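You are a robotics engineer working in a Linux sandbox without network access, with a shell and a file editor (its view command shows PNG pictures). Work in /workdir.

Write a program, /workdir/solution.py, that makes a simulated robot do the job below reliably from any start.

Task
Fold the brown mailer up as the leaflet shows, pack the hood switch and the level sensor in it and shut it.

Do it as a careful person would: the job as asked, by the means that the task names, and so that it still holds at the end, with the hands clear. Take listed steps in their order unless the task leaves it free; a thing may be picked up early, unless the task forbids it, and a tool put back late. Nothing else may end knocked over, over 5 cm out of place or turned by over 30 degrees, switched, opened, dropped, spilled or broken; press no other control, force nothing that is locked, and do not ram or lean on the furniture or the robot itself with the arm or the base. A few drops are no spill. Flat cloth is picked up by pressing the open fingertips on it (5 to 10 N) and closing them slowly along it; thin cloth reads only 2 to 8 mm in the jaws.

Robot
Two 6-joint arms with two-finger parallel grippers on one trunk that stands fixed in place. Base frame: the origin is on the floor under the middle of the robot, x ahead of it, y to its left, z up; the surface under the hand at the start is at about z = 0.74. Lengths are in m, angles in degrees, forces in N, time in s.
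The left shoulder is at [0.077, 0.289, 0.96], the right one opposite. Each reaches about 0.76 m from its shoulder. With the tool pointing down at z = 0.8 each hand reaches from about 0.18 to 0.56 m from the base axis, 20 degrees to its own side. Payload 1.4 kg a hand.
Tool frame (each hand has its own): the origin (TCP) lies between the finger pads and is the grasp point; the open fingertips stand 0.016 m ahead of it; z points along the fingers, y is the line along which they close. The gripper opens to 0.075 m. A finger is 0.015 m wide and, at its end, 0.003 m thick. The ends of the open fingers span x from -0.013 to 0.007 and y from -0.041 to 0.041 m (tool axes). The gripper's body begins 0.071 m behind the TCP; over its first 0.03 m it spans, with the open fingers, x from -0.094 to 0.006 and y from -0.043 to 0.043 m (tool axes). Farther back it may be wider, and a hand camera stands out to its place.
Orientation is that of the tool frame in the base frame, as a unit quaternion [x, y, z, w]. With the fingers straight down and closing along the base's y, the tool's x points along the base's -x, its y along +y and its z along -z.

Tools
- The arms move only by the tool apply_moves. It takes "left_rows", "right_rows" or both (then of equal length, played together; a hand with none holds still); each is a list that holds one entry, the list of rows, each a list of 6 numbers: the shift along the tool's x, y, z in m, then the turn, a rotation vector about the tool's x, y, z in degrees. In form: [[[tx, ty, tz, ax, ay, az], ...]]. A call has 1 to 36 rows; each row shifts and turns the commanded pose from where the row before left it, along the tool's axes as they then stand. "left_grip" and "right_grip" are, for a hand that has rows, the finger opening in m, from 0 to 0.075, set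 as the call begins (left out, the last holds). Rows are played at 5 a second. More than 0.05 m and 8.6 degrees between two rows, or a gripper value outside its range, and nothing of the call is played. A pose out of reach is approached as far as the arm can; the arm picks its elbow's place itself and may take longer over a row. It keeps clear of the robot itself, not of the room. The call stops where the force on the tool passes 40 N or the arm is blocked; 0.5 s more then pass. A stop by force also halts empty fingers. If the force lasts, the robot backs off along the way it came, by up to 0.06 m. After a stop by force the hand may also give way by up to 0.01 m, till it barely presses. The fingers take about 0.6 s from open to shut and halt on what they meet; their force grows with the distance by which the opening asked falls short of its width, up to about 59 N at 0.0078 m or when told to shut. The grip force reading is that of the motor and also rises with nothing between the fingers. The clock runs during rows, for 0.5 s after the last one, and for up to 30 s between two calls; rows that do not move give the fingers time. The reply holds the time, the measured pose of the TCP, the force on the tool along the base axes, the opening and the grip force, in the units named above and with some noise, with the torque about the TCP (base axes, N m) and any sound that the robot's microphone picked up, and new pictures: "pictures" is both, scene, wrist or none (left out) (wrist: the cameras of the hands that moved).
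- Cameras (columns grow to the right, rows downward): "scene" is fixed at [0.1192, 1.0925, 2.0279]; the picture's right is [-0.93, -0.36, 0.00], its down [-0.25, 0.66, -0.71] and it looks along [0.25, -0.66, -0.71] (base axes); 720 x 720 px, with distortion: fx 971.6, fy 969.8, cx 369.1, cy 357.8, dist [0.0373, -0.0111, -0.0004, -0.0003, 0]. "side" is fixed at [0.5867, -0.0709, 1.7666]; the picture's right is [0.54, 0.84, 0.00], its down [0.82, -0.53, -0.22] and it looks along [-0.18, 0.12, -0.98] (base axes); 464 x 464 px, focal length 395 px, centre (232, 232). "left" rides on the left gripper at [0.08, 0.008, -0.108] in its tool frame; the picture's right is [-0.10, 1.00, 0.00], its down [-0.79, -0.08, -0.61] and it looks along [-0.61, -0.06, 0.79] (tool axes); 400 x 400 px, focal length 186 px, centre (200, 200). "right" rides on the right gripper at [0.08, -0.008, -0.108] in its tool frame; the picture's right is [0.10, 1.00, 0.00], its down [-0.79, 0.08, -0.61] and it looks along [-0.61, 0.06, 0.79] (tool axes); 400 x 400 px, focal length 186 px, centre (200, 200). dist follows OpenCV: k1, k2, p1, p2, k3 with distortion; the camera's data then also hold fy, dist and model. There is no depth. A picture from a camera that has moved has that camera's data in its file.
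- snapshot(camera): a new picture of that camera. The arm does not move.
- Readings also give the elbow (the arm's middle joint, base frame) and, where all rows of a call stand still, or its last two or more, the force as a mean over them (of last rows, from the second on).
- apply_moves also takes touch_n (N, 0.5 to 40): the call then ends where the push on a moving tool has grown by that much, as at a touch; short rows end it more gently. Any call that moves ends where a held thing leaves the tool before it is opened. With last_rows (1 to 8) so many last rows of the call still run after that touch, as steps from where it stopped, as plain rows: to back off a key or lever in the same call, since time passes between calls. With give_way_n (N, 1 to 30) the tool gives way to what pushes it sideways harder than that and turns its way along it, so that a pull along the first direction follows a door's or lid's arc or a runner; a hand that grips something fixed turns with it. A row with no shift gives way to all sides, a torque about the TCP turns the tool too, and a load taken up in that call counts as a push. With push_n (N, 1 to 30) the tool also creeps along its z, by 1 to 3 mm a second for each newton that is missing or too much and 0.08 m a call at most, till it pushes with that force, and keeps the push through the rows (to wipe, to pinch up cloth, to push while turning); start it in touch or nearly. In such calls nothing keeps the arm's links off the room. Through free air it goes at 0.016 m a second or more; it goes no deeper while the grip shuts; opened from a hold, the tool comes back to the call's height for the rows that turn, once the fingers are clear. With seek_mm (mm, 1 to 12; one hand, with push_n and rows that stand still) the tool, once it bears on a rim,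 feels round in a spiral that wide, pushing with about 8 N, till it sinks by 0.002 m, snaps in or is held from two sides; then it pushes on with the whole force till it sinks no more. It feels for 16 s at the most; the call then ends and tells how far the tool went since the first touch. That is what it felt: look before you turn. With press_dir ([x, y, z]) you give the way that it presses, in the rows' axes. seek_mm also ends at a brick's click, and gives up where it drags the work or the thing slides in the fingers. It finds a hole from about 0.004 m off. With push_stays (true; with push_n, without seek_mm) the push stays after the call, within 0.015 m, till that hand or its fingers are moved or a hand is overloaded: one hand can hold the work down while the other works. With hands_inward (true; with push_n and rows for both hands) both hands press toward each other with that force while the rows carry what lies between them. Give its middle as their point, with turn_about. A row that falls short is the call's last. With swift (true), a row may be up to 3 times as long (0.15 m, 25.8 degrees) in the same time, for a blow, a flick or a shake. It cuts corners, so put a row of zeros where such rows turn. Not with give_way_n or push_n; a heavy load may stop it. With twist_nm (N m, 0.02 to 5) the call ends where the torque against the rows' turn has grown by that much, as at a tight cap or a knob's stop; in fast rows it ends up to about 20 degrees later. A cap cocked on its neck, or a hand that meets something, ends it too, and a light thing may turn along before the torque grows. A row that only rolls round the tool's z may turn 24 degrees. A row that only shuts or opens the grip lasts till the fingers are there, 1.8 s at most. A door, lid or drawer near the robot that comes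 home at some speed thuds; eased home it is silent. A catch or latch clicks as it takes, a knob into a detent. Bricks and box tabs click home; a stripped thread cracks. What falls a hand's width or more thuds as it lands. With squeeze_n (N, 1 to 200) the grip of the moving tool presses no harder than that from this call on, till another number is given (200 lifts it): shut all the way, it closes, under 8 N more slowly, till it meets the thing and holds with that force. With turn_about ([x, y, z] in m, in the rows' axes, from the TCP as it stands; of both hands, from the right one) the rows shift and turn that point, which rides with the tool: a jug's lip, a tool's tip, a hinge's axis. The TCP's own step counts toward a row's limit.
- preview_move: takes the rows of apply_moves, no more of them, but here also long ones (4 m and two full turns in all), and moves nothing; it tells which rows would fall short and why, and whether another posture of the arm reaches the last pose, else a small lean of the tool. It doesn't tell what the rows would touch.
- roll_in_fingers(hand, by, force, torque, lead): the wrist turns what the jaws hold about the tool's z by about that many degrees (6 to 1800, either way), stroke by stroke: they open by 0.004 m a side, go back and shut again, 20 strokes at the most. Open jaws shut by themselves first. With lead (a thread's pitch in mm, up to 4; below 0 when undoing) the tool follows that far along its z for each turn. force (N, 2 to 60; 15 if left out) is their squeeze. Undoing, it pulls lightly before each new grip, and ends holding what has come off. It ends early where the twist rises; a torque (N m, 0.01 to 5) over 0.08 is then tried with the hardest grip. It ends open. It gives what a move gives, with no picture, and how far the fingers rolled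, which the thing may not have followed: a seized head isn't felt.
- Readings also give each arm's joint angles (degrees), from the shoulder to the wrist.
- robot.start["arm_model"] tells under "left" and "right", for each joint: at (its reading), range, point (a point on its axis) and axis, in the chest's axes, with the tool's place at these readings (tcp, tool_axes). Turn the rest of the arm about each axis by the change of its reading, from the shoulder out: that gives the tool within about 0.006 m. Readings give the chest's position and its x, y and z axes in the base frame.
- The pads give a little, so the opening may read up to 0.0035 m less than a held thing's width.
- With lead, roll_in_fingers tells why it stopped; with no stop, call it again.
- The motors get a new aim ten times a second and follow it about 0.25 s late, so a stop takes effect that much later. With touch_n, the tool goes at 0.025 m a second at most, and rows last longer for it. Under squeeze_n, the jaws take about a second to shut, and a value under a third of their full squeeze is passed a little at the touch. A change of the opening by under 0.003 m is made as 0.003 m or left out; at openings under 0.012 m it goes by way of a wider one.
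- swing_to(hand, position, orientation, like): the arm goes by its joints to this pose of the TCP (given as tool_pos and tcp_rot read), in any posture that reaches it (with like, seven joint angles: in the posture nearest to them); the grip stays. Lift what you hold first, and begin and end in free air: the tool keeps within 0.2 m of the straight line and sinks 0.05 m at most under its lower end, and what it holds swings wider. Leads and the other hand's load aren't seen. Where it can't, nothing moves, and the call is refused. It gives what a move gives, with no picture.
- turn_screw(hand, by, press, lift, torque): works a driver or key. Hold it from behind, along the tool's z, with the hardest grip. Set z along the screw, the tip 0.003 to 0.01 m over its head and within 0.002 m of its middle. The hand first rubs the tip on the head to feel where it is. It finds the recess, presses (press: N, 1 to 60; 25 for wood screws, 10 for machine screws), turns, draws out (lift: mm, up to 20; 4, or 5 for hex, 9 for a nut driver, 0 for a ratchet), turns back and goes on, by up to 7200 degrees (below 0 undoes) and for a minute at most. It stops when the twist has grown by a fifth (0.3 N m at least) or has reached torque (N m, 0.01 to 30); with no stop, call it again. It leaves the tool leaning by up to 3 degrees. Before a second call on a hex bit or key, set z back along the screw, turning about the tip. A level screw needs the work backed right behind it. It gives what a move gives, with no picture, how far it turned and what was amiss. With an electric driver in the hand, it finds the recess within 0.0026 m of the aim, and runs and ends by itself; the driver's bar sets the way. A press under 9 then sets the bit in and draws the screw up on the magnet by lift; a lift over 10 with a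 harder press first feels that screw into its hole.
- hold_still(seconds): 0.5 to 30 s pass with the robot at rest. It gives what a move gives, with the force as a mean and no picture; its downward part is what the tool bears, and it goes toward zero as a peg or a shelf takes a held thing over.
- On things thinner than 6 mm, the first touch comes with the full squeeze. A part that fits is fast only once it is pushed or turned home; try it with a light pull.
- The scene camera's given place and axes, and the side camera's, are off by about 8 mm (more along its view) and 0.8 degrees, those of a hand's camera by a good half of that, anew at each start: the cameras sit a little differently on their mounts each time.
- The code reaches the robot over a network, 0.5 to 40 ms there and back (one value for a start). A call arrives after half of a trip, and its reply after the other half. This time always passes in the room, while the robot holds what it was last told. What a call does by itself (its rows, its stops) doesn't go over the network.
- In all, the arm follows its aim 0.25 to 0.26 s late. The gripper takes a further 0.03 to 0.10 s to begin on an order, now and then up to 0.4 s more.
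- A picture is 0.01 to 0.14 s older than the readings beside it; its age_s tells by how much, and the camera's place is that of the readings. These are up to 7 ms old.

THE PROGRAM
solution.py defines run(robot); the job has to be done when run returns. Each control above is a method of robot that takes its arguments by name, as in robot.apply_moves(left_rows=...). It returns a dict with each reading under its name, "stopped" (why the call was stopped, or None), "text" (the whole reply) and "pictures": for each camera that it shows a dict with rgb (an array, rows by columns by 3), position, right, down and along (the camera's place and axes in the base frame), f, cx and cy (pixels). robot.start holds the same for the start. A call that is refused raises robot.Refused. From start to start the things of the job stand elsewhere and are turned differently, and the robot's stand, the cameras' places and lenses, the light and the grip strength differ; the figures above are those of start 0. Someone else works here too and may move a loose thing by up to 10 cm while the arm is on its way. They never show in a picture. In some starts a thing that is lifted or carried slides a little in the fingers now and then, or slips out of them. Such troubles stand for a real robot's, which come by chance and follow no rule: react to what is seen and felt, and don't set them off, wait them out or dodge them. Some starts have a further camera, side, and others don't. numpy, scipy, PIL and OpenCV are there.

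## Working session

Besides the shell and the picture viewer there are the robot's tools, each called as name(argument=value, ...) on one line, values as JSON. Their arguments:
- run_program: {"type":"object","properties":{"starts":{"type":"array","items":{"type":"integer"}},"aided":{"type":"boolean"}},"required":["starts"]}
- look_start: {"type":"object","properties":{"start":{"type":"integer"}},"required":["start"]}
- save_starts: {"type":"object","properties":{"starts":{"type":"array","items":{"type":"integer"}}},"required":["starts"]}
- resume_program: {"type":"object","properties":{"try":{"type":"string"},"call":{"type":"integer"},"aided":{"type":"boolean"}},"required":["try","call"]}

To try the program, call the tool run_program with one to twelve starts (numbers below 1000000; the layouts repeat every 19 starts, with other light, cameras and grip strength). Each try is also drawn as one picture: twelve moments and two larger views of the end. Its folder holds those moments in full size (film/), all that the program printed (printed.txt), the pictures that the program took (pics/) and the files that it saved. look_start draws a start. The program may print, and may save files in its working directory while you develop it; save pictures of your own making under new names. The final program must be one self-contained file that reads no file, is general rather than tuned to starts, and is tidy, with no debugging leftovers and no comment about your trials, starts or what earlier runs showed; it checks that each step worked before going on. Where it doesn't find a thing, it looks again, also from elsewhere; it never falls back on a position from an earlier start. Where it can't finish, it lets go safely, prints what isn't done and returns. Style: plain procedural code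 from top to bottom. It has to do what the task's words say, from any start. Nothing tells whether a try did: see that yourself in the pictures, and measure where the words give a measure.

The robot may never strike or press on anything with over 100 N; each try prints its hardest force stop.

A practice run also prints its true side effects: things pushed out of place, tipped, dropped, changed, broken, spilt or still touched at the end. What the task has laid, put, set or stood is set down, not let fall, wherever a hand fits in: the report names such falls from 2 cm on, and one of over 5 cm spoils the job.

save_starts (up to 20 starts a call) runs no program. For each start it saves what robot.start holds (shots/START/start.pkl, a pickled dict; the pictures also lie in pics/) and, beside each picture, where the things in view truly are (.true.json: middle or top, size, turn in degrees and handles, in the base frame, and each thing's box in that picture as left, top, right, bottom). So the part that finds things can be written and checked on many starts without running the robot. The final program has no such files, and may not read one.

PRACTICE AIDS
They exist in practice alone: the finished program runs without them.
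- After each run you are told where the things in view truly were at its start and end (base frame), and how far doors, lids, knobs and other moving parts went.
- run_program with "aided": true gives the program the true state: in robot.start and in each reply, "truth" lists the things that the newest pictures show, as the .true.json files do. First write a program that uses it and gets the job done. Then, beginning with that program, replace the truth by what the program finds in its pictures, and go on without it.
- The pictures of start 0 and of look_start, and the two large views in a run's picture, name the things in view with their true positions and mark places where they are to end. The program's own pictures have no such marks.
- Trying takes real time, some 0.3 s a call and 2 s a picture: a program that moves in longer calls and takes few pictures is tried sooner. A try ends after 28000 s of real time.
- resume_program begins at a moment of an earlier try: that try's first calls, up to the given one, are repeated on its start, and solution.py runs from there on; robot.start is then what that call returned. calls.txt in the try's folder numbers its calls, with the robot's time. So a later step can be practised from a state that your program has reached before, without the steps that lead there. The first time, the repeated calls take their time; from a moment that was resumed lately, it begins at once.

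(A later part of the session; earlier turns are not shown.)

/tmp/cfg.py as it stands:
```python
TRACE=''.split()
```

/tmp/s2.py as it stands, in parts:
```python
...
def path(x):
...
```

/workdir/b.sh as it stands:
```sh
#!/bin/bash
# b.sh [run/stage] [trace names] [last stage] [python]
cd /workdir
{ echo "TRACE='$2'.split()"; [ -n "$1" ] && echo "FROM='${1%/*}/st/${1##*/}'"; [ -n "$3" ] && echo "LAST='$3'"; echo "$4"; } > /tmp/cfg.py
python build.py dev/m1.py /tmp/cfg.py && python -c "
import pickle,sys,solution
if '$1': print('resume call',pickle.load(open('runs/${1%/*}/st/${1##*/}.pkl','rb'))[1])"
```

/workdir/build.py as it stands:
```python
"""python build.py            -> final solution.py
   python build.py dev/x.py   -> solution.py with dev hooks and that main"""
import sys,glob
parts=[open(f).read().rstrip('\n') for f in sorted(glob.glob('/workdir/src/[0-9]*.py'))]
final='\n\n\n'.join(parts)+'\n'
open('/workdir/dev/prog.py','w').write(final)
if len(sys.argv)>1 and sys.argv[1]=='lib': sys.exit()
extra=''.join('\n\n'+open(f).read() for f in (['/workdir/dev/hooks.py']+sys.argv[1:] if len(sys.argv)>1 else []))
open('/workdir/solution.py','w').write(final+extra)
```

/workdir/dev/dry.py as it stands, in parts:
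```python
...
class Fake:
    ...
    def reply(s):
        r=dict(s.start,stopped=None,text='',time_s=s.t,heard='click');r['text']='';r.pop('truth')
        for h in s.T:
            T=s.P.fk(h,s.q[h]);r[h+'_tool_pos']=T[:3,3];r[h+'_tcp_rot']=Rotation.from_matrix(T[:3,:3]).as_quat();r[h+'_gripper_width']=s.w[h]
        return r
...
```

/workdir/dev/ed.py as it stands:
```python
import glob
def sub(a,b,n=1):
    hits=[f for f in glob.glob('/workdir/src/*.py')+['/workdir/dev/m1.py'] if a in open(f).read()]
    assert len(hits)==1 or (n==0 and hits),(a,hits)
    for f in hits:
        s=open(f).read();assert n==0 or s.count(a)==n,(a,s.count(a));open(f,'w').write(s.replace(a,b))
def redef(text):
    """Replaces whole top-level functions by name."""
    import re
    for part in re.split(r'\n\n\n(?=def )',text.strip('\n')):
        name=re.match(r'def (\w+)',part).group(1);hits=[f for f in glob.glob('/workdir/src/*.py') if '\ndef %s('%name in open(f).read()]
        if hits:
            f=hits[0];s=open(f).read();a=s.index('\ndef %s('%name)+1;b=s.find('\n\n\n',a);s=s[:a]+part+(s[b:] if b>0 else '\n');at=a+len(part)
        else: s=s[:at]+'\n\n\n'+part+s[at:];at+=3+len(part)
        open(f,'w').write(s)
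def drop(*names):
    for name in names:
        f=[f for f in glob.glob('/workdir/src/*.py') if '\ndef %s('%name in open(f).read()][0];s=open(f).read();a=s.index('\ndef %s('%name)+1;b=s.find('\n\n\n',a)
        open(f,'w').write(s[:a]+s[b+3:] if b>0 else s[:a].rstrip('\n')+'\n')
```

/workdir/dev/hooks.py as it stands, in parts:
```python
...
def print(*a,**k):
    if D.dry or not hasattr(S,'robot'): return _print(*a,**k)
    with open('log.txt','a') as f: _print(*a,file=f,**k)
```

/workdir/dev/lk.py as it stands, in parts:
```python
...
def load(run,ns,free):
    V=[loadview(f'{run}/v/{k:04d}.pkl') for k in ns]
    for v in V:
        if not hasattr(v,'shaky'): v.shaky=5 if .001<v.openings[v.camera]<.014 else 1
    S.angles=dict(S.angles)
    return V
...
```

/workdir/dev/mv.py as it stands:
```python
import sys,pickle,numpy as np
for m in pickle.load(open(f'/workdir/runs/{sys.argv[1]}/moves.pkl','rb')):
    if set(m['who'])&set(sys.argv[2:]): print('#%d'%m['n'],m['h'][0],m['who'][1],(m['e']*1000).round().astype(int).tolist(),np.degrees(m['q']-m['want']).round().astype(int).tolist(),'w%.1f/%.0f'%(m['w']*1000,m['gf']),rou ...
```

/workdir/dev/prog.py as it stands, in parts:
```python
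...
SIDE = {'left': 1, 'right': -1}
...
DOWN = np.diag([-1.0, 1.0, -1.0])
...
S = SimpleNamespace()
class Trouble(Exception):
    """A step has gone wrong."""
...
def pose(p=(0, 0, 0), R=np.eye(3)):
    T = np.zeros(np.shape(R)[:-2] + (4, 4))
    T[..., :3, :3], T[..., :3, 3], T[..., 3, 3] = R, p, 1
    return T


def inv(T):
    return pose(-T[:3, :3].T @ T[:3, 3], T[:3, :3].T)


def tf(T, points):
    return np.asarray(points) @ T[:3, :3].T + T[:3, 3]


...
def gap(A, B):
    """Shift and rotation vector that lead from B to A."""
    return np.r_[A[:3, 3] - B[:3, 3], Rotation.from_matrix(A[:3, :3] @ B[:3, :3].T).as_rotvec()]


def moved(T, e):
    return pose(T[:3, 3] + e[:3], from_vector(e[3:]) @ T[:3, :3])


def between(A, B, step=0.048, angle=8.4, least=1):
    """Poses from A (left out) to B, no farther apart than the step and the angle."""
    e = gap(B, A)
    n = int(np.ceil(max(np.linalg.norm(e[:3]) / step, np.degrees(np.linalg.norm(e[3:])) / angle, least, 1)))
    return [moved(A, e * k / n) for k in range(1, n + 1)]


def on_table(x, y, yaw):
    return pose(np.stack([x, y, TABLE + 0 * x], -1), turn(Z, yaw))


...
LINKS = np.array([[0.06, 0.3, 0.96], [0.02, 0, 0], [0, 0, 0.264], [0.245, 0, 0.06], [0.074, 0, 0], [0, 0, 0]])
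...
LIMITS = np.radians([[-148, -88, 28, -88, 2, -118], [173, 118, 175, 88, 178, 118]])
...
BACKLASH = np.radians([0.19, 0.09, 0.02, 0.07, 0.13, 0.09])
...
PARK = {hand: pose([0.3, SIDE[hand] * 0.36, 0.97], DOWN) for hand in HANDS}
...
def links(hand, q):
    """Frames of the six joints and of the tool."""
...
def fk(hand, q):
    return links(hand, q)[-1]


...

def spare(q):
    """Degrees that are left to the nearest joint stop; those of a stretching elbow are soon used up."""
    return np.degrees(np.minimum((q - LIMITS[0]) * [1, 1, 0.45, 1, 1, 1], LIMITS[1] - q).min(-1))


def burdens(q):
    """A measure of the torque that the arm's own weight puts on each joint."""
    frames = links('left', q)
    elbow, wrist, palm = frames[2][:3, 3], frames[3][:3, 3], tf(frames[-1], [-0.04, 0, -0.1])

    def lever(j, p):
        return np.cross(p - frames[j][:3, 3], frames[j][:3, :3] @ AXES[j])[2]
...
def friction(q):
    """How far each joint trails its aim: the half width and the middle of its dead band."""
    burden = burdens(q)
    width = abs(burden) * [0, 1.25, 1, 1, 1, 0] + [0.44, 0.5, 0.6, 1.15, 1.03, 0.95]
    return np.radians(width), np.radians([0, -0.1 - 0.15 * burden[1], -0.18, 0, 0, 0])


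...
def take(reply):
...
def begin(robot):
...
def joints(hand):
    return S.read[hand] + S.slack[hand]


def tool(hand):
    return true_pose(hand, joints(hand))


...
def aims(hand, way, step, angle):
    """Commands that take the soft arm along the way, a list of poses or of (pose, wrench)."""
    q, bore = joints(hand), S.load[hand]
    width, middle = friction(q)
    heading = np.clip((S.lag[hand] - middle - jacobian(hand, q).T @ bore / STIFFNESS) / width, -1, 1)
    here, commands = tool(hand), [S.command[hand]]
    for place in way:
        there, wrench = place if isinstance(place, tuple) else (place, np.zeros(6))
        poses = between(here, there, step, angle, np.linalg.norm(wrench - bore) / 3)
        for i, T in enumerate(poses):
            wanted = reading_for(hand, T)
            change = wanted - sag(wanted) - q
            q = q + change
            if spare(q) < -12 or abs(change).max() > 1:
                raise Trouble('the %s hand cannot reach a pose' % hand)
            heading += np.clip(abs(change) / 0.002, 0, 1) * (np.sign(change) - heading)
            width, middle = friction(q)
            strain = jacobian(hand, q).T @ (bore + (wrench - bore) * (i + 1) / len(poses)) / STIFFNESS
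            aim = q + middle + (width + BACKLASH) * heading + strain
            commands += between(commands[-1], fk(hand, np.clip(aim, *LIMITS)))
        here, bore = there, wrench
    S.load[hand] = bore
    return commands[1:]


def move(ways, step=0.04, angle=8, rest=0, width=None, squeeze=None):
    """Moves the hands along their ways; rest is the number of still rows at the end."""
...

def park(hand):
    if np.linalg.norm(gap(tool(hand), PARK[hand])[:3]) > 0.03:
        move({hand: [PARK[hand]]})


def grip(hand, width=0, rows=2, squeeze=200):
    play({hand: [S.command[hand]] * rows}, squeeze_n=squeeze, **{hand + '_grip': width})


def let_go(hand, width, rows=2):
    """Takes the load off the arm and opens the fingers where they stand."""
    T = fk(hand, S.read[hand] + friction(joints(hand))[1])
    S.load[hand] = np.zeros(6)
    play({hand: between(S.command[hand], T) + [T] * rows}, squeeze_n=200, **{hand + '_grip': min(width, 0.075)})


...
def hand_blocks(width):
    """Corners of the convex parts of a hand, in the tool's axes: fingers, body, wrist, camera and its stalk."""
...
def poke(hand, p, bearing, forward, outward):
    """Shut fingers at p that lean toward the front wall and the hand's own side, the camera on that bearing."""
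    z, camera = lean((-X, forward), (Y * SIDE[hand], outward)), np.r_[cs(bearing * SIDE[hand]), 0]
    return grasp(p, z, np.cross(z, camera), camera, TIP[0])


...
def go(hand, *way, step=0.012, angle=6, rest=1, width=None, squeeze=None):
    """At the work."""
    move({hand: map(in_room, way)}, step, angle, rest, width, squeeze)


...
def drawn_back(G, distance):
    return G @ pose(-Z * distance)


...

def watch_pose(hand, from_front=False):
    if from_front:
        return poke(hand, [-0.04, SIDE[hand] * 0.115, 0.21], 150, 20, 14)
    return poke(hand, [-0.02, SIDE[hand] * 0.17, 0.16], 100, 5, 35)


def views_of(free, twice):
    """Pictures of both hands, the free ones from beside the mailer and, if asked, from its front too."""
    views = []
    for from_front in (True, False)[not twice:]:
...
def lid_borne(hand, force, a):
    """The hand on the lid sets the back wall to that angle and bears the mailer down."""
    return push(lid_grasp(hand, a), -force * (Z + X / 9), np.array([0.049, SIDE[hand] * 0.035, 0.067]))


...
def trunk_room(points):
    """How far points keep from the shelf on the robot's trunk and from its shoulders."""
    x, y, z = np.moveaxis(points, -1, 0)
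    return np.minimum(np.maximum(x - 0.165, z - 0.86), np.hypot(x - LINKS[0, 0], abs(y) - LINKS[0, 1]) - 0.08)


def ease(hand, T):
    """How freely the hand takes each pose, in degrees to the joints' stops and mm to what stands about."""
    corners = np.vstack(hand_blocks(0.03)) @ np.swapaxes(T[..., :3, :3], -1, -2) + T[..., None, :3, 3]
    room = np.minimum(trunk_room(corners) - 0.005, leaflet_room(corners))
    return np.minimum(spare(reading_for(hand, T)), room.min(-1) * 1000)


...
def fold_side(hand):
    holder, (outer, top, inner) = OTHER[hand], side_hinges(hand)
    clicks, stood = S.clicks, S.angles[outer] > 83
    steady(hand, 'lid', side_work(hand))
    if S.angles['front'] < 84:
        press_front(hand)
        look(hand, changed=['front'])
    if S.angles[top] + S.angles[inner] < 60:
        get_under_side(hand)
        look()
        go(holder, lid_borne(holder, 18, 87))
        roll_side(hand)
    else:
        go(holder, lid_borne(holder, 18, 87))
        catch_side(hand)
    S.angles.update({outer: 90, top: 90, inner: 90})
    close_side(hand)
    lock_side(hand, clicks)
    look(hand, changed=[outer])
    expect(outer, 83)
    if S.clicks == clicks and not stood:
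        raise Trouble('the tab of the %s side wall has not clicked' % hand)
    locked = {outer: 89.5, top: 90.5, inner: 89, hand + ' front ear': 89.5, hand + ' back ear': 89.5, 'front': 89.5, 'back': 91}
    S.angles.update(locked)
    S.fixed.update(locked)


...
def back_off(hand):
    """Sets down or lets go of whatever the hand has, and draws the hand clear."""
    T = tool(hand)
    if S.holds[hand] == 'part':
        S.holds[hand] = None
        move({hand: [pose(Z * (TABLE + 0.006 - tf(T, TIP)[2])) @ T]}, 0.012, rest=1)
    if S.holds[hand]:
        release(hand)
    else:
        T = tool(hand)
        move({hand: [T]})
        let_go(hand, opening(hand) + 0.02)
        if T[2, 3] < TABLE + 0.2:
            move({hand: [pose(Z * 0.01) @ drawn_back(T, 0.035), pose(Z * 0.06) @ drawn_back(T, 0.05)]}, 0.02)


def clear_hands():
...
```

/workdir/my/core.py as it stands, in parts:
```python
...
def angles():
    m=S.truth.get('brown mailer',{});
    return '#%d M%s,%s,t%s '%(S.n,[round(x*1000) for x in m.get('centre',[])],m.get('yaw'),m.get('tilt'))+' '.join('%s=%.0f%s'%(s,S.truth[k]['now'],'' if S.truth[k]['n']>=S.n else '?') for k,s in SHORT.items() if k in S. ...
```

```bash
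cd /workdir && cut -c1-170 runs/100_start39/log.txt; echo; sed -n '/-- sider\|-- sidel/,$p' runs/100_start43/log.txt | cut -c1-170; echo; cut -c1-420 runs/100_start36/log.txt | head -22; echo; cut -c1-150 runs/100_start40/log.txt | head
```

```text
-- survey 0
-- asideh 9
-- asidel 22
-- out 25
#28 40s  0.99 [371 -105 -11] e[-1 -3 0.1]
#35 54s  0.96 [321 -77 -2] e[-1 -3 0.1]
-- backl 50
#62 92s lbe 0.96 [322 -76 -2] e[-0 -2 0.0] lbe=18/18
#74 116s B 0.96 [318 -76 -4] e[0 -2 0.1] B=22/22
#86 145s B,lw 0.87 [321 -83 -5] e[0 -2 0.1] lbe=-5/-5 lw=-17/-16 rbe=-12/-13
-- frontl 86
#89 148s  0.85 [321 -83 -5] e[-0 -1 -0.0]
#97 157s  0.85 [341 -104 -12] e[0 -2 -0.1] B=84/85
#100 160s base 0.87 [343 -104 -11] e[-1 -1 -0.1] base=22/22 B=74/75 lid=5/3 rbe=-8/-9
#113 191s F 0.87 [344 -107 -11] e[-0 -3 -0.2] base=0/-0 F=85/85 B=88/89 lid=1/-0 lfe=-10/-11 rfe=-12/-12
-- earsl 113
#118 198s  0.79 [415 -41 -1] e[1 -3 -0.3] lw=-17/-13
#128 222s lfe 0.84 [414 -43 -1] e[0 -2 0.0] F=81/80 lfe=85/84
#138 246s lbe 0.88 [415 -43 -1] e[0 -2 -0.1] lbe=98/95
-- earsr 138
#144 252s  0.87 [415 -43 -1] e[0 -1 0.0]
#152 263s  0.88 [420 52 1] e[0 -0 0.0] lw=-4/-1
#162 287s rfe 0.89 [420 52 1] e[0 -1 -0.1] rfe=90/88
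#172 311s rbe 0.88 [420 52 1] e[0 -1 0.0] rbe=98/90
-- sider 172
#176 314s  0.88 [420 52 1] e[1 -1 -0.0]
#184 331s F 0.85 [421 52 2] e[0 -1 0.1] F=87/87 rbe=97/90
#190 342s  0.84 [424 57 3] e[-1 -1 0.0] ro=8/8 rt=5/4 ri=4/3
#232 412s ro 0.82 [426 59 4] e[0 -1 0.1] B=81/80 lid=6/6 rbe=90/91 ro=90/92 rt=76/87 ri=103/90
trying again, since the tab of the right side wall has not clicked
#244 426s ro,rt,ri,ro,rt,ri 0.85 [425 58 5] e[1 -2 0.1] lid=1/1 lw=-10/-10 rt=76/87
#247 434s  0.80 [425 58 5] e[0 -2 0.2] rt=76/87
#255 444s  0.87 [412 52 1] e[0 -1 0.1] B=85/85 lw=-4/-1 rt=76/87
#276 479s ro 0.81 [411 55 1] e[1 -2 0.2] B=91/89 lid=-4/-1 rt=82/90 ri=97/90
-- sidel 276
#282 486s  0.86 [409 55 1] e[1 -2 0.1] lid=-1/-1 lw=-10/-10 rt=82/90 ri=97/89
#290 496s  0.80 [421 -42 -1] e[-1 -3 -0.3] rw=-1/4 rt=82/90 ri=97/89
#296 507s  0.78 [418 -47 -2] e[0 -2 0.1] base=4/4 lo=9/7 lt=5/6 li=4/5 rw=-0/4 rt=82/90 ri=97/89
#317 540s lo 0.71 [420 -49 -2] e[-1 -0 -0.0] base=0/2 lfe=89/79 lbe=89/97 lo=90/96 lt=90/90 li=89/90 rt=82/90 ri=97/89
-- packh 317
#329 567s  0.82 [419 -50 -2] e[-0 -2 0.2] rt=82/90 ri=97/89
#333 574s  0.78 [419 -50 -2] e[1 -2 -0.2] rt=82/90 ri=97/89
#339 584s  0.89 [419 -50 -2] e[1 -2 -0.2] rt=82/90 ri=97/89
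labels 282 0.033
-- packl 339
#356 612s  0.80 [419 -50 -2] e[-1 -1 -0.6] rw=-1/-5 rt=82/90 ri=97/89
#360 618s  0.80 [419 -50 -2] e[-0 -2 -0.3] rt=82/90 ri=97/89
#366 629s  0.91 [419 -50 -2] e[0 -3 0.3] rt=82/90 ri=97/89
labels 738 -0.005
-- tuckl 366
#369 632s  0.83 [419 -50 -2] e[0 -1 0.2] tuck=-0/-4 rt=82/90 ri=97/89
#377 643s  0.75 [421 11 9] e[-1 -2 -0.1] lid=2/3 rt=82/90 ri=97/89
#387 656s tuck 0.76 [418 11 9] e[0 -2 -0.3] tuck=25/27 rw=-1/4 rt=82/90 ri=97/89
#398 671s tuck 0.70 [418 11 10] e[-1 -3 -0.1] tuck=62/49 rw=-1/3 rt=82/90 ri=97/89
trying again, since the hinge "tuck" stands at only 49 degrees
#410 686s lid,tuck,lid,tuck 0.84 [418 11 10] e[0 -2 0.0] rt=82/90 ri=97/89
-- wingl 410
#413 692s  0.80 [418 11 10] e[-0 -2 0.2] rt=82/90 ri=97/89
#420 699s  0.69 [417 11 9] e[-0 -3 0.1] rt=82/90 ri=97/89
#430 713s lw 0.76 [415 10 10] e[0 -3 0.1] lw=24/21 rt=82/90 ri=97/89
#448 736s lw 0.81 [414 9 11] e[1 -1 -0.1] lw=91/88 rt=82/90 ri=97/89
-- wingr 448
#454 743s  0.83 [415 9 11] e[-1 -1 0.3] rt=82/90 ri=97/89
#462 756s  0.83 [441 39 -15] e[0 -2 -0.1] rt=82/90
#472 769s rw 0.84 [440 38 -16] e[0 -1 -0.0] rw=25/22 rt=82/90
#490 791s rw 0.83 [440 38 -17] e[1 -2 -0.0] rw=89/89 rt=82/90 ri=97/89
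-- lidr 490
#494 795s  0.80 [440 38 -17] e[0 -2 -0.1] rt=82/90
#521 840s lid 0.80 [440 34 -18] e[-0 -2 0.1] lid=92/86 tuck=88/85 rt=82/90 ri=97/89
The mailer is folded, packed and shut.

-- sidel 181
#185 327s  0.85 [432 -64 -1] e[1 -2 0.1] rfe=87/83
#193 344s F 0.86 [433 -64 -1] e[1 -2 -0.1] F=87/88 rfe=87/83 ri=-0/4
#199 354s  0.85 [437 -70 -2] e[-1 -2 -0.2] lo=6/6 lt=3/2 li=3/3 rfe=87/83
#241 424s lo 0.74 [436 -72 -3] e[1 -3 -0.1] lbe=89/95 lo=53/42 lt=40/90 li=67/90 rfe=87/83 ri=-0/5
trying again, since the hinge "left outer" stands at only 42 degrees
#253 438s lo,lt,li,lo,lt,li 0.84 [434 -72 -3] e[1 -1 -0.1] lt=40/14 li=67/94
#256 446s  0.82 [434 -72 -3] e[1 -1 -0.1] lt=40/14 li=67/92
#263 454s  0.83 [430 -73 -3] e[1 -2 -0.2] tuck=-0/-4 lt=40/14 li=66/92
#306 529s lo 0.80 [428 -76 -2] e[1 -1 -0.2] lid=-5/1 lfe=89/84 lo=90/93 lt=74/87 li=104/90
trying again, since the tab of the left side wall has not clicked
#318 543s lo,lt,li,lo,lt,li 0.87 [428 -76 -3] e[1 -1 -0.0] lid=-1/-1 lfe=89/81 lt=74/79 li=105/110
#321 550s  0.82 [428 -76 -3] e[0 -2 -0.0] lfe=89/78 li=105/114
#328 558s  0.84 [427 -75 -3] e[-0 -4 -0.2] lid=-4/-2 lt=74/80
#347 590s lo 0.75 [427 -76 -4] e[1 -2 -0.3] lfe=89/77 lo=90/100 lt=90/90 li=90/90 rfe=87/83
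-- sider 347
#353 596s  0.84 [427 -76 -4] e[-0 -1 0.0] lid=-1/-1 rfe=87/82 rw=-5/-6
#361 608s  0.77 [438 57 4] e[-2 0 0.1] rfe=87/80
#367 619s  0.75 [435 60 4] e[-0 -1 0.2] base=4/4 rfe=87/79 ro=5/5 rt=3/4
#388 653s ro 0.74 [434 61 5] e[-1 -3 0.4] base=0/2 lid=-5/-0 rfe=89/77 rbe=89/93 ro=90/99 rt=86/90 ri=93/90
-- packh 388
#400 678s  0.84 [434 61 5] e[-0 -2 0.2] lid=-1/-0 rt=86/91
#404 683s  0.80 [434 61 5] e[-0 -2 0.1] rt=86/91
#410 695s  0.80 [435 60 5] e[1 -2 -1.0] rt=86/91
labels 252 0.032
-- packl 410
#419 711s  0.85 [435 60 5] e[0 -1 -0.2] rt=86/91
#423 718s  0.81 [435 60 5] e[0 -1 -0.1]
#429 728s  0.90 [437 60 7] e[1 -1 -0.4]
labels 758 -0.012
-- tuckr 429
#432 732s  0.86 [437 60 7] e[0 -2 -0.2]
#440 742s  0.77 [428 8 -9] e[0 -1 0.2]
#450 756s tuck 0.82 [426 9 -10] e[-0 -2 0.1] tuck=25/25
#461 771s tuck 0.75 [403 -2 -11] e[1 4 -0.8] lid=-3/-7 tuck=62/63 lw=-1/4
-- wingr 461
#466 777s  0.72 [419 2 -12] e[2 3 -0.3] lid=0/-4 lw=-1/6 rw=-5/1
#476 790s rw 0.80 [417 8 -11] e[1 1 -0.1] lw=-2/6 rw=26/38
#493 812s rw 0.79 [416 9 -11] e[2 -1 0.4] lw=-1/6 rw=91/118
-- wingl 493
#499 818s  0.78 [417 9 -11] e[0 -2 -0.1] rw=91/114
#507 832s  0.78 [436 -39 17] e[-2 -1 -0.5] rw=91/110 ri=93/89
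#517 844s lw 0.80 [433 -39 18] e[-1 -1 0.0] lw=24/21 rw=91/107 ri=93/89
#535 867s lw 0.81 [432 -39 18] e[-0 -1 -0.2] lw=90/89 rw=91/104
-- lidl 535
#539 871s  0.81 [428 -43 18] e[1 -2 -0.4] rw=91/102 ri=93/89
#567 918s lid 0.79 [423 -36 19] e[-0 -1 -0.1] lid=92/86 tuck=88/87 rw=89/102
The mailer is folded, packed and shut.

-- survey 0
-- asideh 9
-- asidel 22
-- out 35
#38 54s  0.88 [246 59 10] e[-1 0 0.3]
#45 66s  0.96 [260 75 9] e[-1 0 0.1]
-- backr 54
#66 102s rbe 0.91 [258 82 10] e[-0 -0 -0.2] rbe=13/25
#78 125s B 0.84 [256 81 11] e[-0 0 -0.2] B=21/21
#84 SHORT ["right hand out of reach, approached as far as the arm can: row 1 (row 1: the arm would meet the robot's body; short by 0.007 m and 3.0 degrees)"] [-2.1, -34.3, 0.0, 144.8, 58.6, 54.8, -69.0] [42.9, 31.8, 0.0, 158.3, -55.6, 64.0, -97.8]
trying again, since a pose was out of reach
#90 SHORT ["right hand out of reach, approached as far as the arm can: row 1 (row 1: the arm would meet the robot's body; short by 0.018 m and 4.0 degrees)"] [-14.6, -30.0, 0.0, 120.0, 86.8, 53.3, -84.5] [44.4, 32.8, 0.0, 158.5, -54.8, 68.9, -105.7]
the right hand is hindered: a pose was out of reach
#93 SHORT ["right hand out of reach, approached as far as the arm can: row 1 (row 1: the arm would meet the robot's body; short by 0.011 m and 1.0 degrees)"] [-14.6, -30.0, 0.0, 120.0, 86.8, 53.3, -84.5] [44.6, 31.4, 0.0, 158.8, -54.4, 69.0, -106.9]
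the right hand is hindered: a pose was out of reach
#94 SHORT ["right hand out of reach, approached as far as the arm can: row 1 (row 1: the arm would meet the robot's body; short by 0.011 m and 4.0 degrees)"] [-14.6, -30.0, 0.0, 120.0, 86.8, 53.3, -84.5] [44.6, 30.9, 0.0, 158.8, -53.5, 69.3, -107.0]
the right hand is hindered: a pose was out of reach
#95 SHORT ["right hand out of reach, approached as far as the arm can: row 1 (row 1: the arm would meet the robot's body; short by 0.008 m and 5.0 degrees)"] [-12.2, -32.2, 0.0, 120.4, 85.4, 53.5, -78.7] [44.6, 29.4, 0.0, 159.0, -54.6, 69.1, -106.8]
trying again, since a pose was out of reach
#100 SHORT ["right hand out of reach, approached as far as the arm can: row 1 (row 1: the arm would meet the robot's body; short by 0.014 m and 1.0 degrees)"] [-11.7, -32.4, 0.0, 120.6, 83.9, 54.1, -75.6] [44.5, 29.3, 0.0, 159.0, -54.6, 69.1, -106.8]
the right hand is hindered: a pose was out of reach
#103 SHORT ["right hand out of reach, approached as far as the arm can: row 1 (row 1: the arm would meet the robot's body; short by 0.015 m and 1.0 degrees)"] [-11.7, -32.4, 0.0, 120.6, 83.9, 54.1, -75.6] [43.9, 28.3, 0.0, 159.2, -52.9, 69.5, -106.9]

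-- survey 0
-- asideh 9
-- asidel 27
-- out 40
trying again, since the left hand cannot reach a pose
trying again, since the left hand cannot reach a pose
trying again, since the left hand cannot reach a pose
trying again, since the left hand cannot reach a pose
Not done: folding the mailer, packing the hood switch, packing the level sensor, shutting the mailer, since the left hand cannot reach a pose.
```

View /workdir/runs/100_start39/film.png

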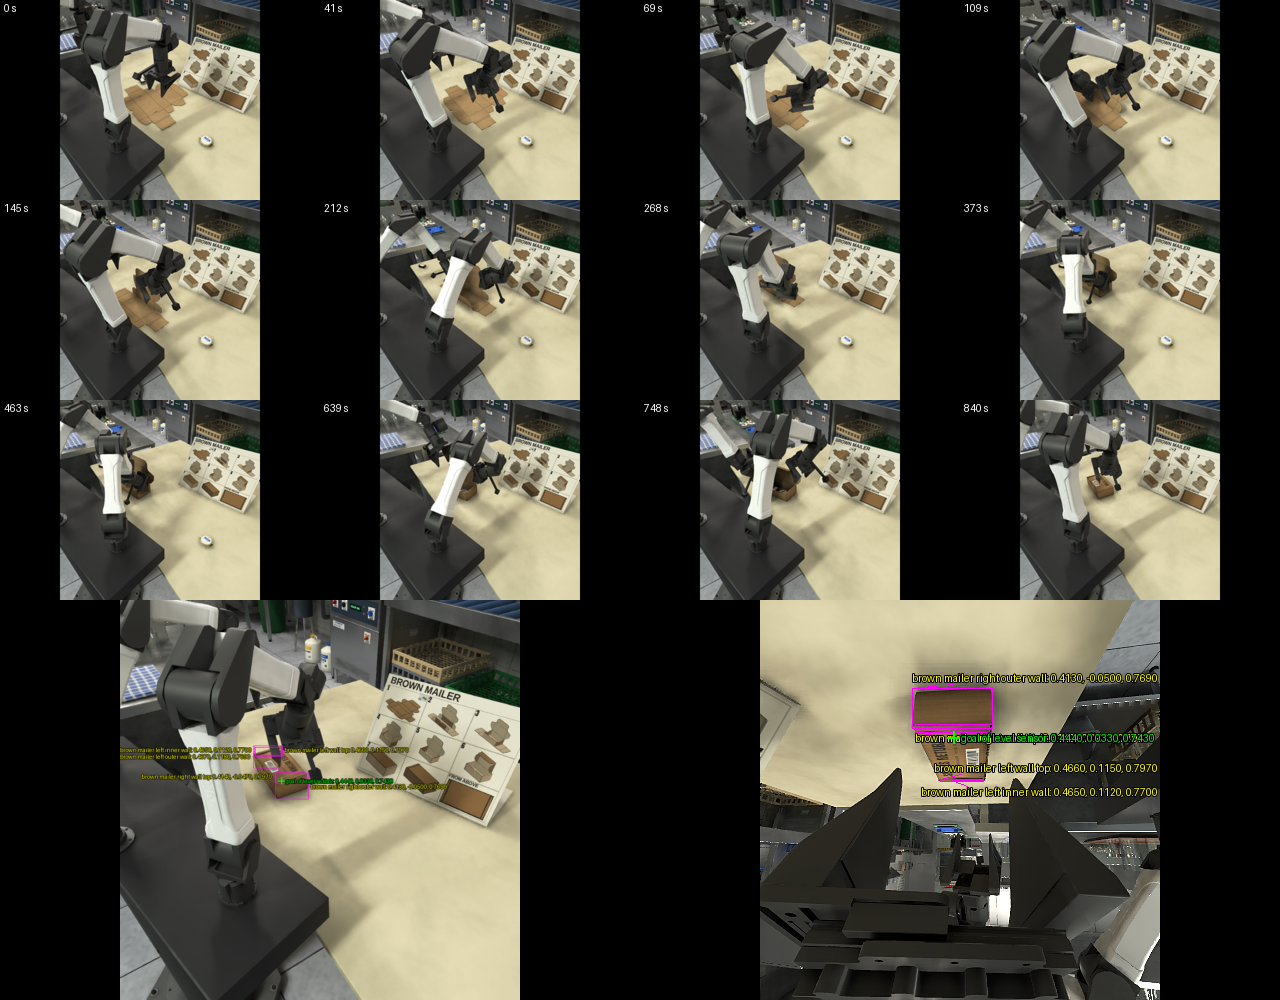

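```bash
cd /workdir && sed -n '82,96p' runs/100_start36/calls.txt | cut -c1-260; python - <<'E'
import pickle,numpy as np
for r in ('100_start39','100_start43'):
  out=[]
  for m in pickle.load(open(f'/workdir/runs/{r}/moves.pkl','rb')):
    if 'lock_side' in m['who'] and m['load'][2]<-1: out.append('#%d %.0f:z%.0f w%.1f/%.0f F%.0f c%d'%(m['n'],-m['load'][2],m['e'][2]*1000,m['w']*1000,m['gf'],m['F'][2],m['clicks']))
  print(r,' | '.join(out))
E
ls my | head -50
```

```text
82 138.5 s apply_moves
83 140.2 s apply_moves
84 141.0 s apply_moves
85 141.7 s apply_moves
86 142.8 s apply_moves
87 144.8 s apply_moves
88 145.5 s apply_moves
89 146.6 s apply_moves
90 147.3 s apply_moves
91 148.1 s apply_moves
92 149.2 s apply_moves
93 149.9 s apply_moves
94 150.7 s apply_moves
95 151.4 s apply_moves
96 152.1 s apply_moves
100_start39 #201 10:z-1 w9.0/8 F17 c0 | #202 16:z-2 w9.0/8 F22 c0 | #203 21:z-3 w9.0/8 F27 c0 | #204 26:z-9 w9.0/8 F30 c0 | #208 10:z-1 w9.0/12 F16 c0 | #209 16:z-2 w9.0/12 F22 c0 | #210 21:z-3 w9.0/12 F27 c0 | #211 26:z-3 w9.0/12 F24 c0 | #215 10:z-2 w10.5/1 F17 c0 | #216 16:z-2 w10.5/1 F20 c0 | #217 21:z-3 w10.5/1 F25 c0 | #218 26:z-4 w10.5/0 F17 c0 | #222 10:z1 w9.3/11 F17 c0 | #223 16:z-2 w9.3/12 F19 c0 | #224 21:z-3 w9.3/10 F11 c0 | #225 26:z-3 w9.3/11 F16 c0 | #266 10:z-2 w9.6/2 F14 c0 | #267 16:z-1 w9.6/2 F8 c0 | #268 21:z-2 w9.6/2 F11 c1 | #269 26:z-4 w9.6/2 F15 c1 | #307 10:z-1 w9.6/2 F16 c2 | #308 16:z-3 w9.6/2 F17 c2 | #309 21:z-2 w9.6/2 F15 c2 | #310 26:z-3 w9.6/2 F17 c2
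100_start43 #210 10:z-2 w9.7/2 F18 c0 | #211 16:z-4 w9.7/2 F23 c0 | #212 21:z-6 w9.9/3 F27 c0 | #213 26:z-6 w9.9/3 F24 c0 | #217 10:z-1 w9.3/7 F16 c0 | #218 16:z-3 w9.2/6 F22 c0 | #219 21:z-3 w9.2/6 F17 c0 | #220 26:z-5 w9.2/6 F19 c0 | #224 10:z-2 w10.6/1 F16 c0 | #225 16:z-3 w10.6/1 F16 c0 | #226 21:z-3 w10.5/0 F14 c0 | #227 26:z-5 w10.5/1 F18 c0 | #231 10:z1 w8.9/18 F17 c0 | #232 16:z-1 w8.9/18 F22 c0 | #233 21:z-2 w8.9/18 F19 c0 | #234 26:z-3 w8.9/19 F20 c0 | #274 10:z-2 w10.5/9 F19 c0 | #275 16:z-3 w10.3/8 F22 c0 | #276 21:z-4 w10.3/8 F18 c0 | #277 26:z-5 w10.2/7 F20 c0 | #282 10:z-0 w9.2/7 F14 c0 | #283 16:z-2 w9.2/7 F17 c0 | #284 21:z-3 w9.2/7 F15 c0 | #285 26:z-4 w9.2/7 F17 c0 | #289 10:z-2 w11.4/4 F16 c0 | #290 16:z-3 w11.4/4 F19 c0 | #291 21:z-4 w11.2/4 F17 c0 | #292 26:z-5 w11.2/4 F18 c0 | #296 10:z0 w9.2/8 F14 c0 | #297 16:z-4 w9.2/9 F18 c0 | #298 21:z-5 w9.2/8 F13 c0 | #299 26:z-6 w9.2/9 F16 c0 | #339 10:z-3 w9.5/2 F15 c1 | #340 16:z-5 w9.6/1 F20 c1 | #378 10:z-2 w9.5/3 F4 c1 | #379 16:z-6 w9.5/3 F10 c2 | #380 21:z-9 w9.5/3 F13 c2 | #381 26:z-10 w9.5/2 F17 c2
__pycache__
a.png
an1.py
an2.py
an3.py
an4.py
an5.py
an6.py
an7.py
an8.py
avg.npy
b.png
blank.py
box.py
cal.pkl
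calib.py
cam.py
core.py
design.py
feas.py
geo1.py
lib.py
mont.py
ops.py
plot.py
steps.py
t1.py
t2.py
top.py
ws.py
```

```bash
cd /workdir && cat > /tmp/t.py <<'E'
import sys;sys.path.insert(0,'/workdir/dev')
from prog import *
for q in ([42.9, 31.8, 158.3, -55.6, 64.0, -97.8],[44.4, 32.8, 158.5, -54.8, 68.9, -105.7],[43.9, 28.3, 159.2, -52.9, 69.5, -106.9]):
  for s in (1,):
    F=links('right',np.radians(q)*[s,1,1,1,1,s]);print([T[:3,3].round(3).tolist() for T in F[2:]]);c=tf(F[-1],np.vstack(hand_blocks(0.003)));r=trunk_room(c);print(r.min().round(3),c[r.argmin()].round(3))
E
python /tmp/t.py; python dev/mv.py 100_start36 bend pinch_ear; ls runs/100_start36/film; grep -h SHORT runs/*/log.txt runs/*/printed.txt 2>/dev/null| grep -v '44\.[456]' | cut -c1-330 | head
```

```text
[[0.177, -0.192, 1.184], [0.188, -0.181, 0.933], [0.227, -0.145, 0.881], [0.227, -0.145, 0.881], [0.295, -0.035, 0.767]]
0.011 [ 0.176 -0.094  0.807]
[[0.176, -0.186, 1.182], [0.184, -0.178, 0.93], [0.221, -0.143, 0.876], [0.221, -0.143, 0.876], [0.296, -0.04, 0.761]]
0.011 [ 0.176 -0.102  0.793]
[[0.165, -0.199, 1.192], [0.184, -0.18, 0.942], [0.222, -0.144, 0.89], [0.222, -0.144, 0.89], [0.303, -0.04, 0.779]]
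0.017 [ 0.182 -0.102  0.805]
#79 r pinch_ear [-4, -2, -2] [0, 0, 0, 1, 0, 0] w39.6/0 0
#80 r pinch_ear [-1, 0, 0] [0, 0, 0, 0, -1, 0] w39.6/0 0
#82 r bend [-12, 0, -3] [0, -1, 0, 3, -4, 4] w2.8/53 -12
#83 r bend [-15, -3, -7] [-1, -1, 1, 2, -5, 6] w4.4/54 -12
00_0s.png
01_11s.png
02_28s.png
03_45s.png
04_57s.png
05_78s.png
06_92s.png
07_114s.png
08_128s.png
09_147s.png
10_173s.png
11_185s.png
#84 SHORT ["right hand out of reach, approached as far as the arm can: row 1 (row 1: the arm would meet the robot's body; short by 0.007 m and 3.0 degrees)"] [-2.1, -34.3, 0.0, 144.8, 58.6, 54.8, -69.0] [42.9, 31.8, 0.0, 158.3, -55.6, 64.0, -97.8]
#103 SHORT ["right hand out of reach, approached as far as the arm can: row 1 (row 1: the arm would meet the robot's body; short by 0.015 m and 1.0 degrees)"] [-11.7, -32.4, 0.0, 120.6, 83.9, 54.1, -75.6] [43.9, 28.3, 0.0, 159.2, -52.9, 69.5, -106.9]
#104 SHORT ["right hand out of reach, approached as far as the arm can: row 1 (row 1: the arm would meet the robot's body; short by 0.011 m and 4.0 degrees)"] [-11.7, -32.4, 0.0, 120.6, 83.9, 54.1, -75.6] [43.8, 28.2, 0.0, 159.3, -52.7, 69.9, -107.2]
#105 SHORT ["right hand out of reach, approached as far as the arm can: row 1 (row 1: the arm would meet the robot's body; short by 0.008 m and 5.0 degrees)"] [-7.6, -35.3, 0.0, 122.9, 80.1, 56.1, -67.5] [43.8, 28.2, 0.0, 159.3, -52.7, 69.9, -107.2]
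#110 SHORT ["right hand out of reach, approached as far as the arm can: row 1 (row 1: the arm would meet the robot's body; short by 0.012 m and 1.0 degrees)"] [-7.3, -35.3, 0.0, 123.1, 78.5, 57.3, -64.4] [43.5, 26.3, 0.0, 159.7, -49.7, 70.2, -107.4]
#113 SHORT ["right hand out of reach, approached as far as the arm can: row 1 (row 1: the arm would meet the robot's body; short by 0.018 m and 1.0 degrees)"] [-7.3, -35.3, 0.0, 123.1, 78.5, 57.3, -64.4] [43.1, 25.2, 0.0, 159.7, -47.5, 70.2, -107.6]
#114 SHORT ["right hand out of reach, approached as far as the arm can: row 1 (row 1: the arm would meet the robot's body; short by 0.012 m and 5.0 degrees)"] [-7.3, -35.3, 0.0, 123.1, 78.5, 57.3, -64.4] [43.1, 25.2, 0.0, 159.7, -47.5, 70.2, -107.6]
#115 SHORT ["right hand out of reach, approached as far as the arm can: row 1 (row 1: the arm would meet the robot's body; short by 0.008 m and 4.0 degrees)"] [-3.2, -37.5, 0.0, 125.2, 75.1, 59.9, -56.9] [43.1, 25.2, 0.0, 159.7, -47.4, 70.2, -107.6]
#120 SHORT ["right hand out of reach, approached as far as the arm can: row 1 (row 1: the arm would meet the robot's body; short by 0.015 m and 1.0 degrees)"] [-2.8, -37.7, 0.0, 125.5, 73.3, 61.3, -53.9] [43.0, 24.5, 0.0, 159.8, -46.5, 70.3, -107.6]
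#123 SHORT ["right hand out of reach, approached as far as the arm can: row 1 (row 1: the arm would meet the robot's body; short by 0.018 m and 1.0 degrees)"] [-2.8, -37.7, 0.0, 125.5, 73.3, 61.3, -53.9] [42.6, 23.9, 0.0, 160.0, -45.9, 70.2, -107.7]
```

View /workdir/runs/100_start36/film.png

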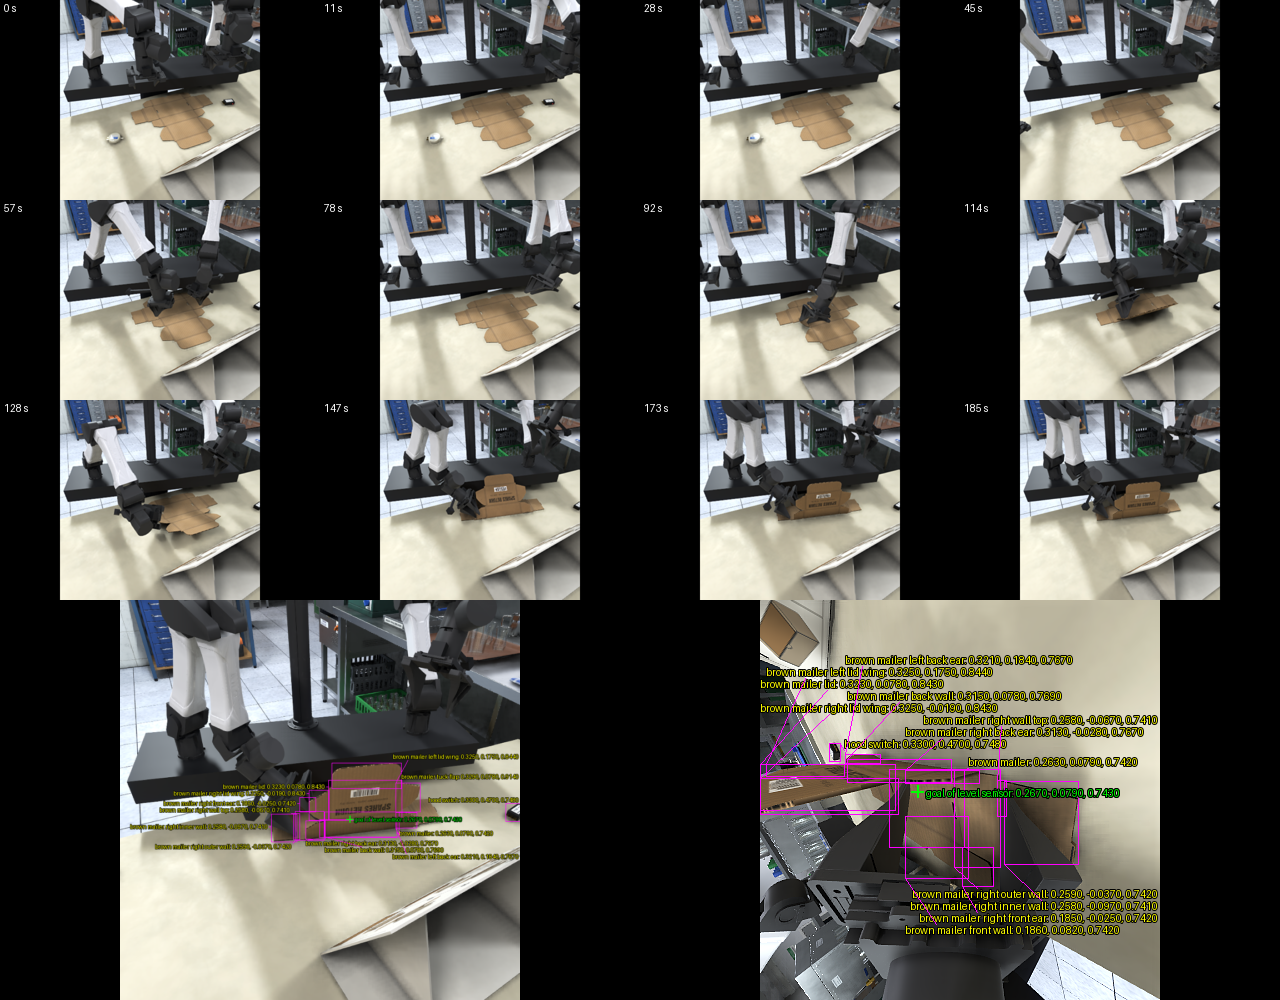

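```bash
cd /workdir && python build.py lib && cat dev/prog.py > solution.py && cat >> solution.py <<'E'

def run(robot):
    begin(robot);h='right'
    def res():
        w,m=friction(joints(h));return np.degrees(S.lag[h]-m).round(1).tolist()
    A=pose([.33,-.1,.80],DOWN);B=pose([.33,-.2,.9],DOWN)
    move({h:[A]},rest=2);move({h:[B]},rest=3);print('ref',res(),S.reply[h+'_tool_pos'])
    for T in (pose([.12,-.1,.80],DOWN),pose([.72,-.1,.9],DOWN),pose([.12,-.1,.80],DOWN)):
        move({h:[A]},rest=2)
        try: move({h:[T,A]},0.02)
        except Trouble as t: print([l[:300] for l in S.reply['text'].split('\n') if 'reach' in l or 'row' in l],S.reply['stopped'],S.reply[h+'_tool_pos'])
        move({h:[A]},rest=2);move({h:[B]},rest=3);print('after',res(),S.reply[h+'_tool_pos'])
    C=pose([.33,-.1,.86],DOWN)
    r=robot.swing_to(hand=h,position=C[:3,3].tolist(),orientation=Rotation.from_matrix(C[:3,:3]).as_quat().tolist());S.command[h]=C;take(r);print(r['time_s'],r[h+'_joint angles'])
    move({h:[A]},rest=2);move({h:[B]},rest=3);print('swing',res(),S.reply[h+'_tool_pos'])
E
```

```text
(no output)
```

run_program(starts=[39], aided=true)

```text
start 39: the program ran to its end; ended at 30 s after 16 calls; force stops 0; side effects: none; picture: runs/101_start39/film.png
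truly, at the start (base frame, m): brown mailer middle [0.371, -0.105, 0.741], turned -101.0 degrees; hood switch middle [0.504, 0.081, 0.748], turned -116.0 degrees; brown mailer inside top [0.375, -0.106, 0.743], turned -101.0 degrees; level sensor middle [0.373, -0.487, 0.748], turned -95.0 degrees; brown mailer right wall top middle [0.343, -0.249, 0.741], turned to -0.0 degrees (shut 90.0, open 0.0); brown mailer right inner wall middle [0.337, -0.278, 0.741], turned to -0.0 degrees (shut 90.0, open 0.0); brown mailer right outer wall middle [0.349, -0.219, 0.741], turned to -0.0 degrees (shut 90.0, open 0.0); brown mailer right front ear middle [0.277, -0.194, 0.741], turned to -0.0 degrees (shut 90.0, open 0.0); brown mailer right back ear middle [0.424, -0.224, 0.741], turned to 0.0 degrees (shut 90.0, open 0.0); brown mailer front wall middle [0.297, -0.09, 0.741], turned to 0.0 degrees (shut 90.0, open 0.0); brown mailer back wall middle [0.447, -0.12, 0.741], turned to -0.0 degrees (shut 90.0, open 0.0); brown mailer right lid wing middle [0.501, -0.229, 0.741], turned to 0.0 degrees (shut 90.0, open 0.0); brown mailer lid middle [0.52, -0.134, 0.741], turned to -0.0 degrees (shut 90.0, open 0.0); brown mailer left front ear middle [0.319, 0.014, 0.741], turned to -0.0 degrees (shut 90.0, open 0.0); brown mailer left outer wall middle [0.394, 0.009, 0.741], turned to -0.0 degrees (shut 90.0, open 0.0); brown mailer left back ear middle [0.466, -0.015, 0.741], turned to 0.0 degrees (shut 90.0, open 0.0)
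truly, at the end (base frame, m): brown mailer middle [0.371, -0.105, 0.741], turned -101.0 degrees; hood switch middle [0.504, 0.081, 0.748], turned -116.0 degrees; brown mailer inside top [0.375, -0.106, 0.743], turned -101.0 degrees; level sensor middle [0.373, -0.487, 0.748], turned -95.0 degrees; brown mailer right outer wall middle [0.349, -0.219, 0.741], turned to -0.0 degrees (shut 90.0, open 0.0); brown mailer right wall top middle [0.343, -0.249, 0.741], turned to -0.0 degrees (shut 90.0, open 0.0); brown mailer right front ear middle [0.277, -0.194, 0.741], turned to -0.0 degrees (shut 90.0, open 0.0); brown mailer right inner wall middle [0.337, -0.278, 0.741], turned to -0.0 degrees (shut 90.0, open 0.0); brown mailer right back ear middle [0.424, -0.224, 0.741], turned to 0.0 degrees (shut 90.0, open 0.0); brown mailer front wall middle [0.297, -0.09, 0.741], turned to 0.0 degrees (shut 90.0, open 0.0); brown mailer back wall middle [0.447, -0.12, 0.741], turned to -0.0 degrees (shut 90.0, open 0.0); brown mailer right lid wing middle [0.501, -0.229, 0.741], turned to 0.0 degrees (shut 90.0, open 0.0); brown mailer lid middle [0.52, -0.134, 0.741], turned to -0.0 degrees (shut 90.0, open 0.0); brown mailer left front ear middle [0.319, 0.014, 0.741], turned to -0.0 degrees (shut 90.0, open 0.0); brown mailer left outer wall middle [0.394, 0.009, 0.741], turned to -0.0 degrees (shut 90.0, open 0.0); brown mailer left back ear middle [0.466, -0.015, 0.741], turned to 0.0 degrees (shut 90.0, open 0.0)
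truly, parts that move: brown mailer right wall top turns from 90 (shut) to 0 (open) degrees: -0 at the start, -0 to -0 on the way, -0 at the end; brown mailer right inner wall turns from 90 (shut) to 0 (open) degrees: -0 at the start, -0 to -0 on the way, -0 at the end; brown mailer right outer wall turns from 90 (shut) to 0 (open) degrees: -0 at the start, -0 to -0 on the way, -0 at the end; brown mailer right front ear turns from 90 (shut) to 0 (open) degrees: -0 at the start, -0 to -0 on the way, -0 at the end; brown mailer right back ear turns from 90 (shut) to 0 (open) degrees: 0 at the start, 0 to 0 on the way, 0 at the end; brown mailer front wall turns from 90 (shut) to 0 (open) degrees: 0 at the start, 0 to 0 on the way, 0 at the end; brown mailer back wall turns from 90 (shut) to 0 (open) degrees: -0 at the start, -0 to -0 on the way, -0 at the end; brown mailer right lid wing turns from 90 (shut) to 0 (open) degrees: 0 at the start, 0 to 0 on the way, 0 at the end
ref [-0.2, -0.9, -1.2, 1.4, 0.9, -1.0] [0.3318, -0.2007, 0.9011]
["right hand out of reach, approached as far as the arm can: row 9 (row 9: the arm would meet the robot's body; short by 0.018 m and 0.0 degrees)"] None [0.1733, -0.0965, 0.8008]
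after [0.5, 1.0, -3.3, 2.9, 1.6, -0.9] [0.3292, -0.2033, 0.9018]
[] None [0.328, -0.0938, 0.8025]
after [0.4, 0.8, -3.3, 2.9, 1.5, -0.6] [0.3292, -0.2032, 0.9008]
["right hand out of reach, approached as far as the arm can: row 9 (row 9: the arm would meet the robot's body; short by 0.019 m and 1.0 degrees)"] None [0.1737, -0.0923, 0.8044]
after [-0.1, 1.3, -2.7, 2.6, 1.3, -1.4] [0.3304, -0.2006, 0.9052]
26.5 [32.6, 25.8, 0.0, 101.0, 55.2, 89.5, 30.1]
swing [-0.2, -0.8, -1.4, 1.5, 1.0, -0.9] [0.3312, -0.2008, 0.9011]
```

```bash
cd /workdir && PYTHONPATH=dev python - <<'E'
from ed import *
drop('trunk_room')
redef('''
def spare(q):
    """Degrees that are left to the nearest joint stop; those of a stretching elbow are soon used up."""
    return np.degrees(np.minimum((q - LIMITS[0]) * [1, 1, 0.45, 1, 1, 1], LIMITS[1] - q).min(-1))


def trunk_room(points):
    """How far points keep from the shelf on the robot's trunk and from its shoulders."""
    x, y, z = np.moveaxis(points, -1, 0)
    return np.minimum(np.maximum(x - 0.165, z - 0.86), np.hypot(x - LINKS[0, 0], abs(y) - LINKS[0, 1]) - 0.08)
''')
sub('''            aim = q + middle + (width + BACKLASH) * heading + strain
            commands += between(commands[-1], fk(hand, np.clip(aim, *LIMITS)))
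''','''            aim = fk(hand, np.clip(q + middle + (width + BACKLASH) * heading + strain, *LIMITS))
            aim[0, 3] += max(0, 0.003 - trunk_room(tf(aim, HAND)).min())
            commands += between(commands[-1], aim)
''')
sub("corners = np.vstack(hand_blocks(0.03)) @","corners = HAND @")
open('src/20_model.py','a').write('\n\nHAND = np.vstack(hand_blocks(0.03))\n')
redef('''
def park(hand):
    if np.linalg.norm(gap(tool(hand), PARK[hand])[:3]) > 0.03:
        move({hand: [PARK[hand]]})


def restate(hand):
    """Rows are steps from the commanded pose, which is unknown once one has fallen short; this sets it anew."""
    T = S.command[hand]
    try:
        take(S.robot.swing_to(hand=hand, position=T[:3, 3].tolist(), like=list(S.reply[hand + '_joint angles']),
                              orientation=Rotation.from_matrix(T[:3, :3]).as_quat().tolist()))
    except S.robot.Refused as refusal:
        raise Trouble(str(refusal))
''')
sub('''            move({hand: [pose(Z * 0.01) @ drawn_back(T, 0.035), pose(Z * 0.06) @ drawn_back(T, 0.05)]}, 0.02)
''','''            move({hand: [pose(Z * 0.01) @ drawn_back(T, 0.035), pose(Z * 0.06) @ drawn_back(T, 0.05)]}, 0.02)
    restate(hand)
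''')
redef('''
def watch_pose(hand, from_front=False):
    """Beside the mailer or at its front; where that is hard to reach, squarer to the robot and nearer to it."""
    G = (poke(hand, [-0.04, SIDE[hand] * 0.115, 0.21], 150, 20, 14) if from_front
         else poke(hand, [-0.02, SIDE[hand] * 0.17, 0.16], 100, 5, 35))
    to_middle = gap(on_table(0.38, 0.0, 0), S.M)
    options = [moved(S.M, to_middle * share) @ G for share in (0, 0.25, 0.5, 0.75, 1)]
    return inv(S.M) @ max(options, key=lambda T: min(ease(hand, T), 6))
''')
sub('''    S.angles.update({outer: 90, top: 90, inner: 90})
''','''    S.angles.update({outer: 90, top: 90, inner: 90})
    go(holder, lid_borne(holder, 16, 95))
''')
E
./b.sh "" "" && (timeout 500 python dev/dry.py 2 | cut -c1-400 | head -8 & timeout 500 python dev/dry.py 17 | cut -c1-400 | head -8; wait); ./b.sh 100_start43/sidel "roll_side close_side lock_side" sidel
```

```text
start 2
The mailer is folded, packed and shut.
633s out:drag[5, 68, 30, 221, 178]
start 17
The mailer is folded, packed and shut.
650s asideh:park[2, 103, 172, 329, 219] out:drag[28, 37, 29, 225, 136] earsl:push_ear[17, 22, 96, 447, -4]
resume call 181
```

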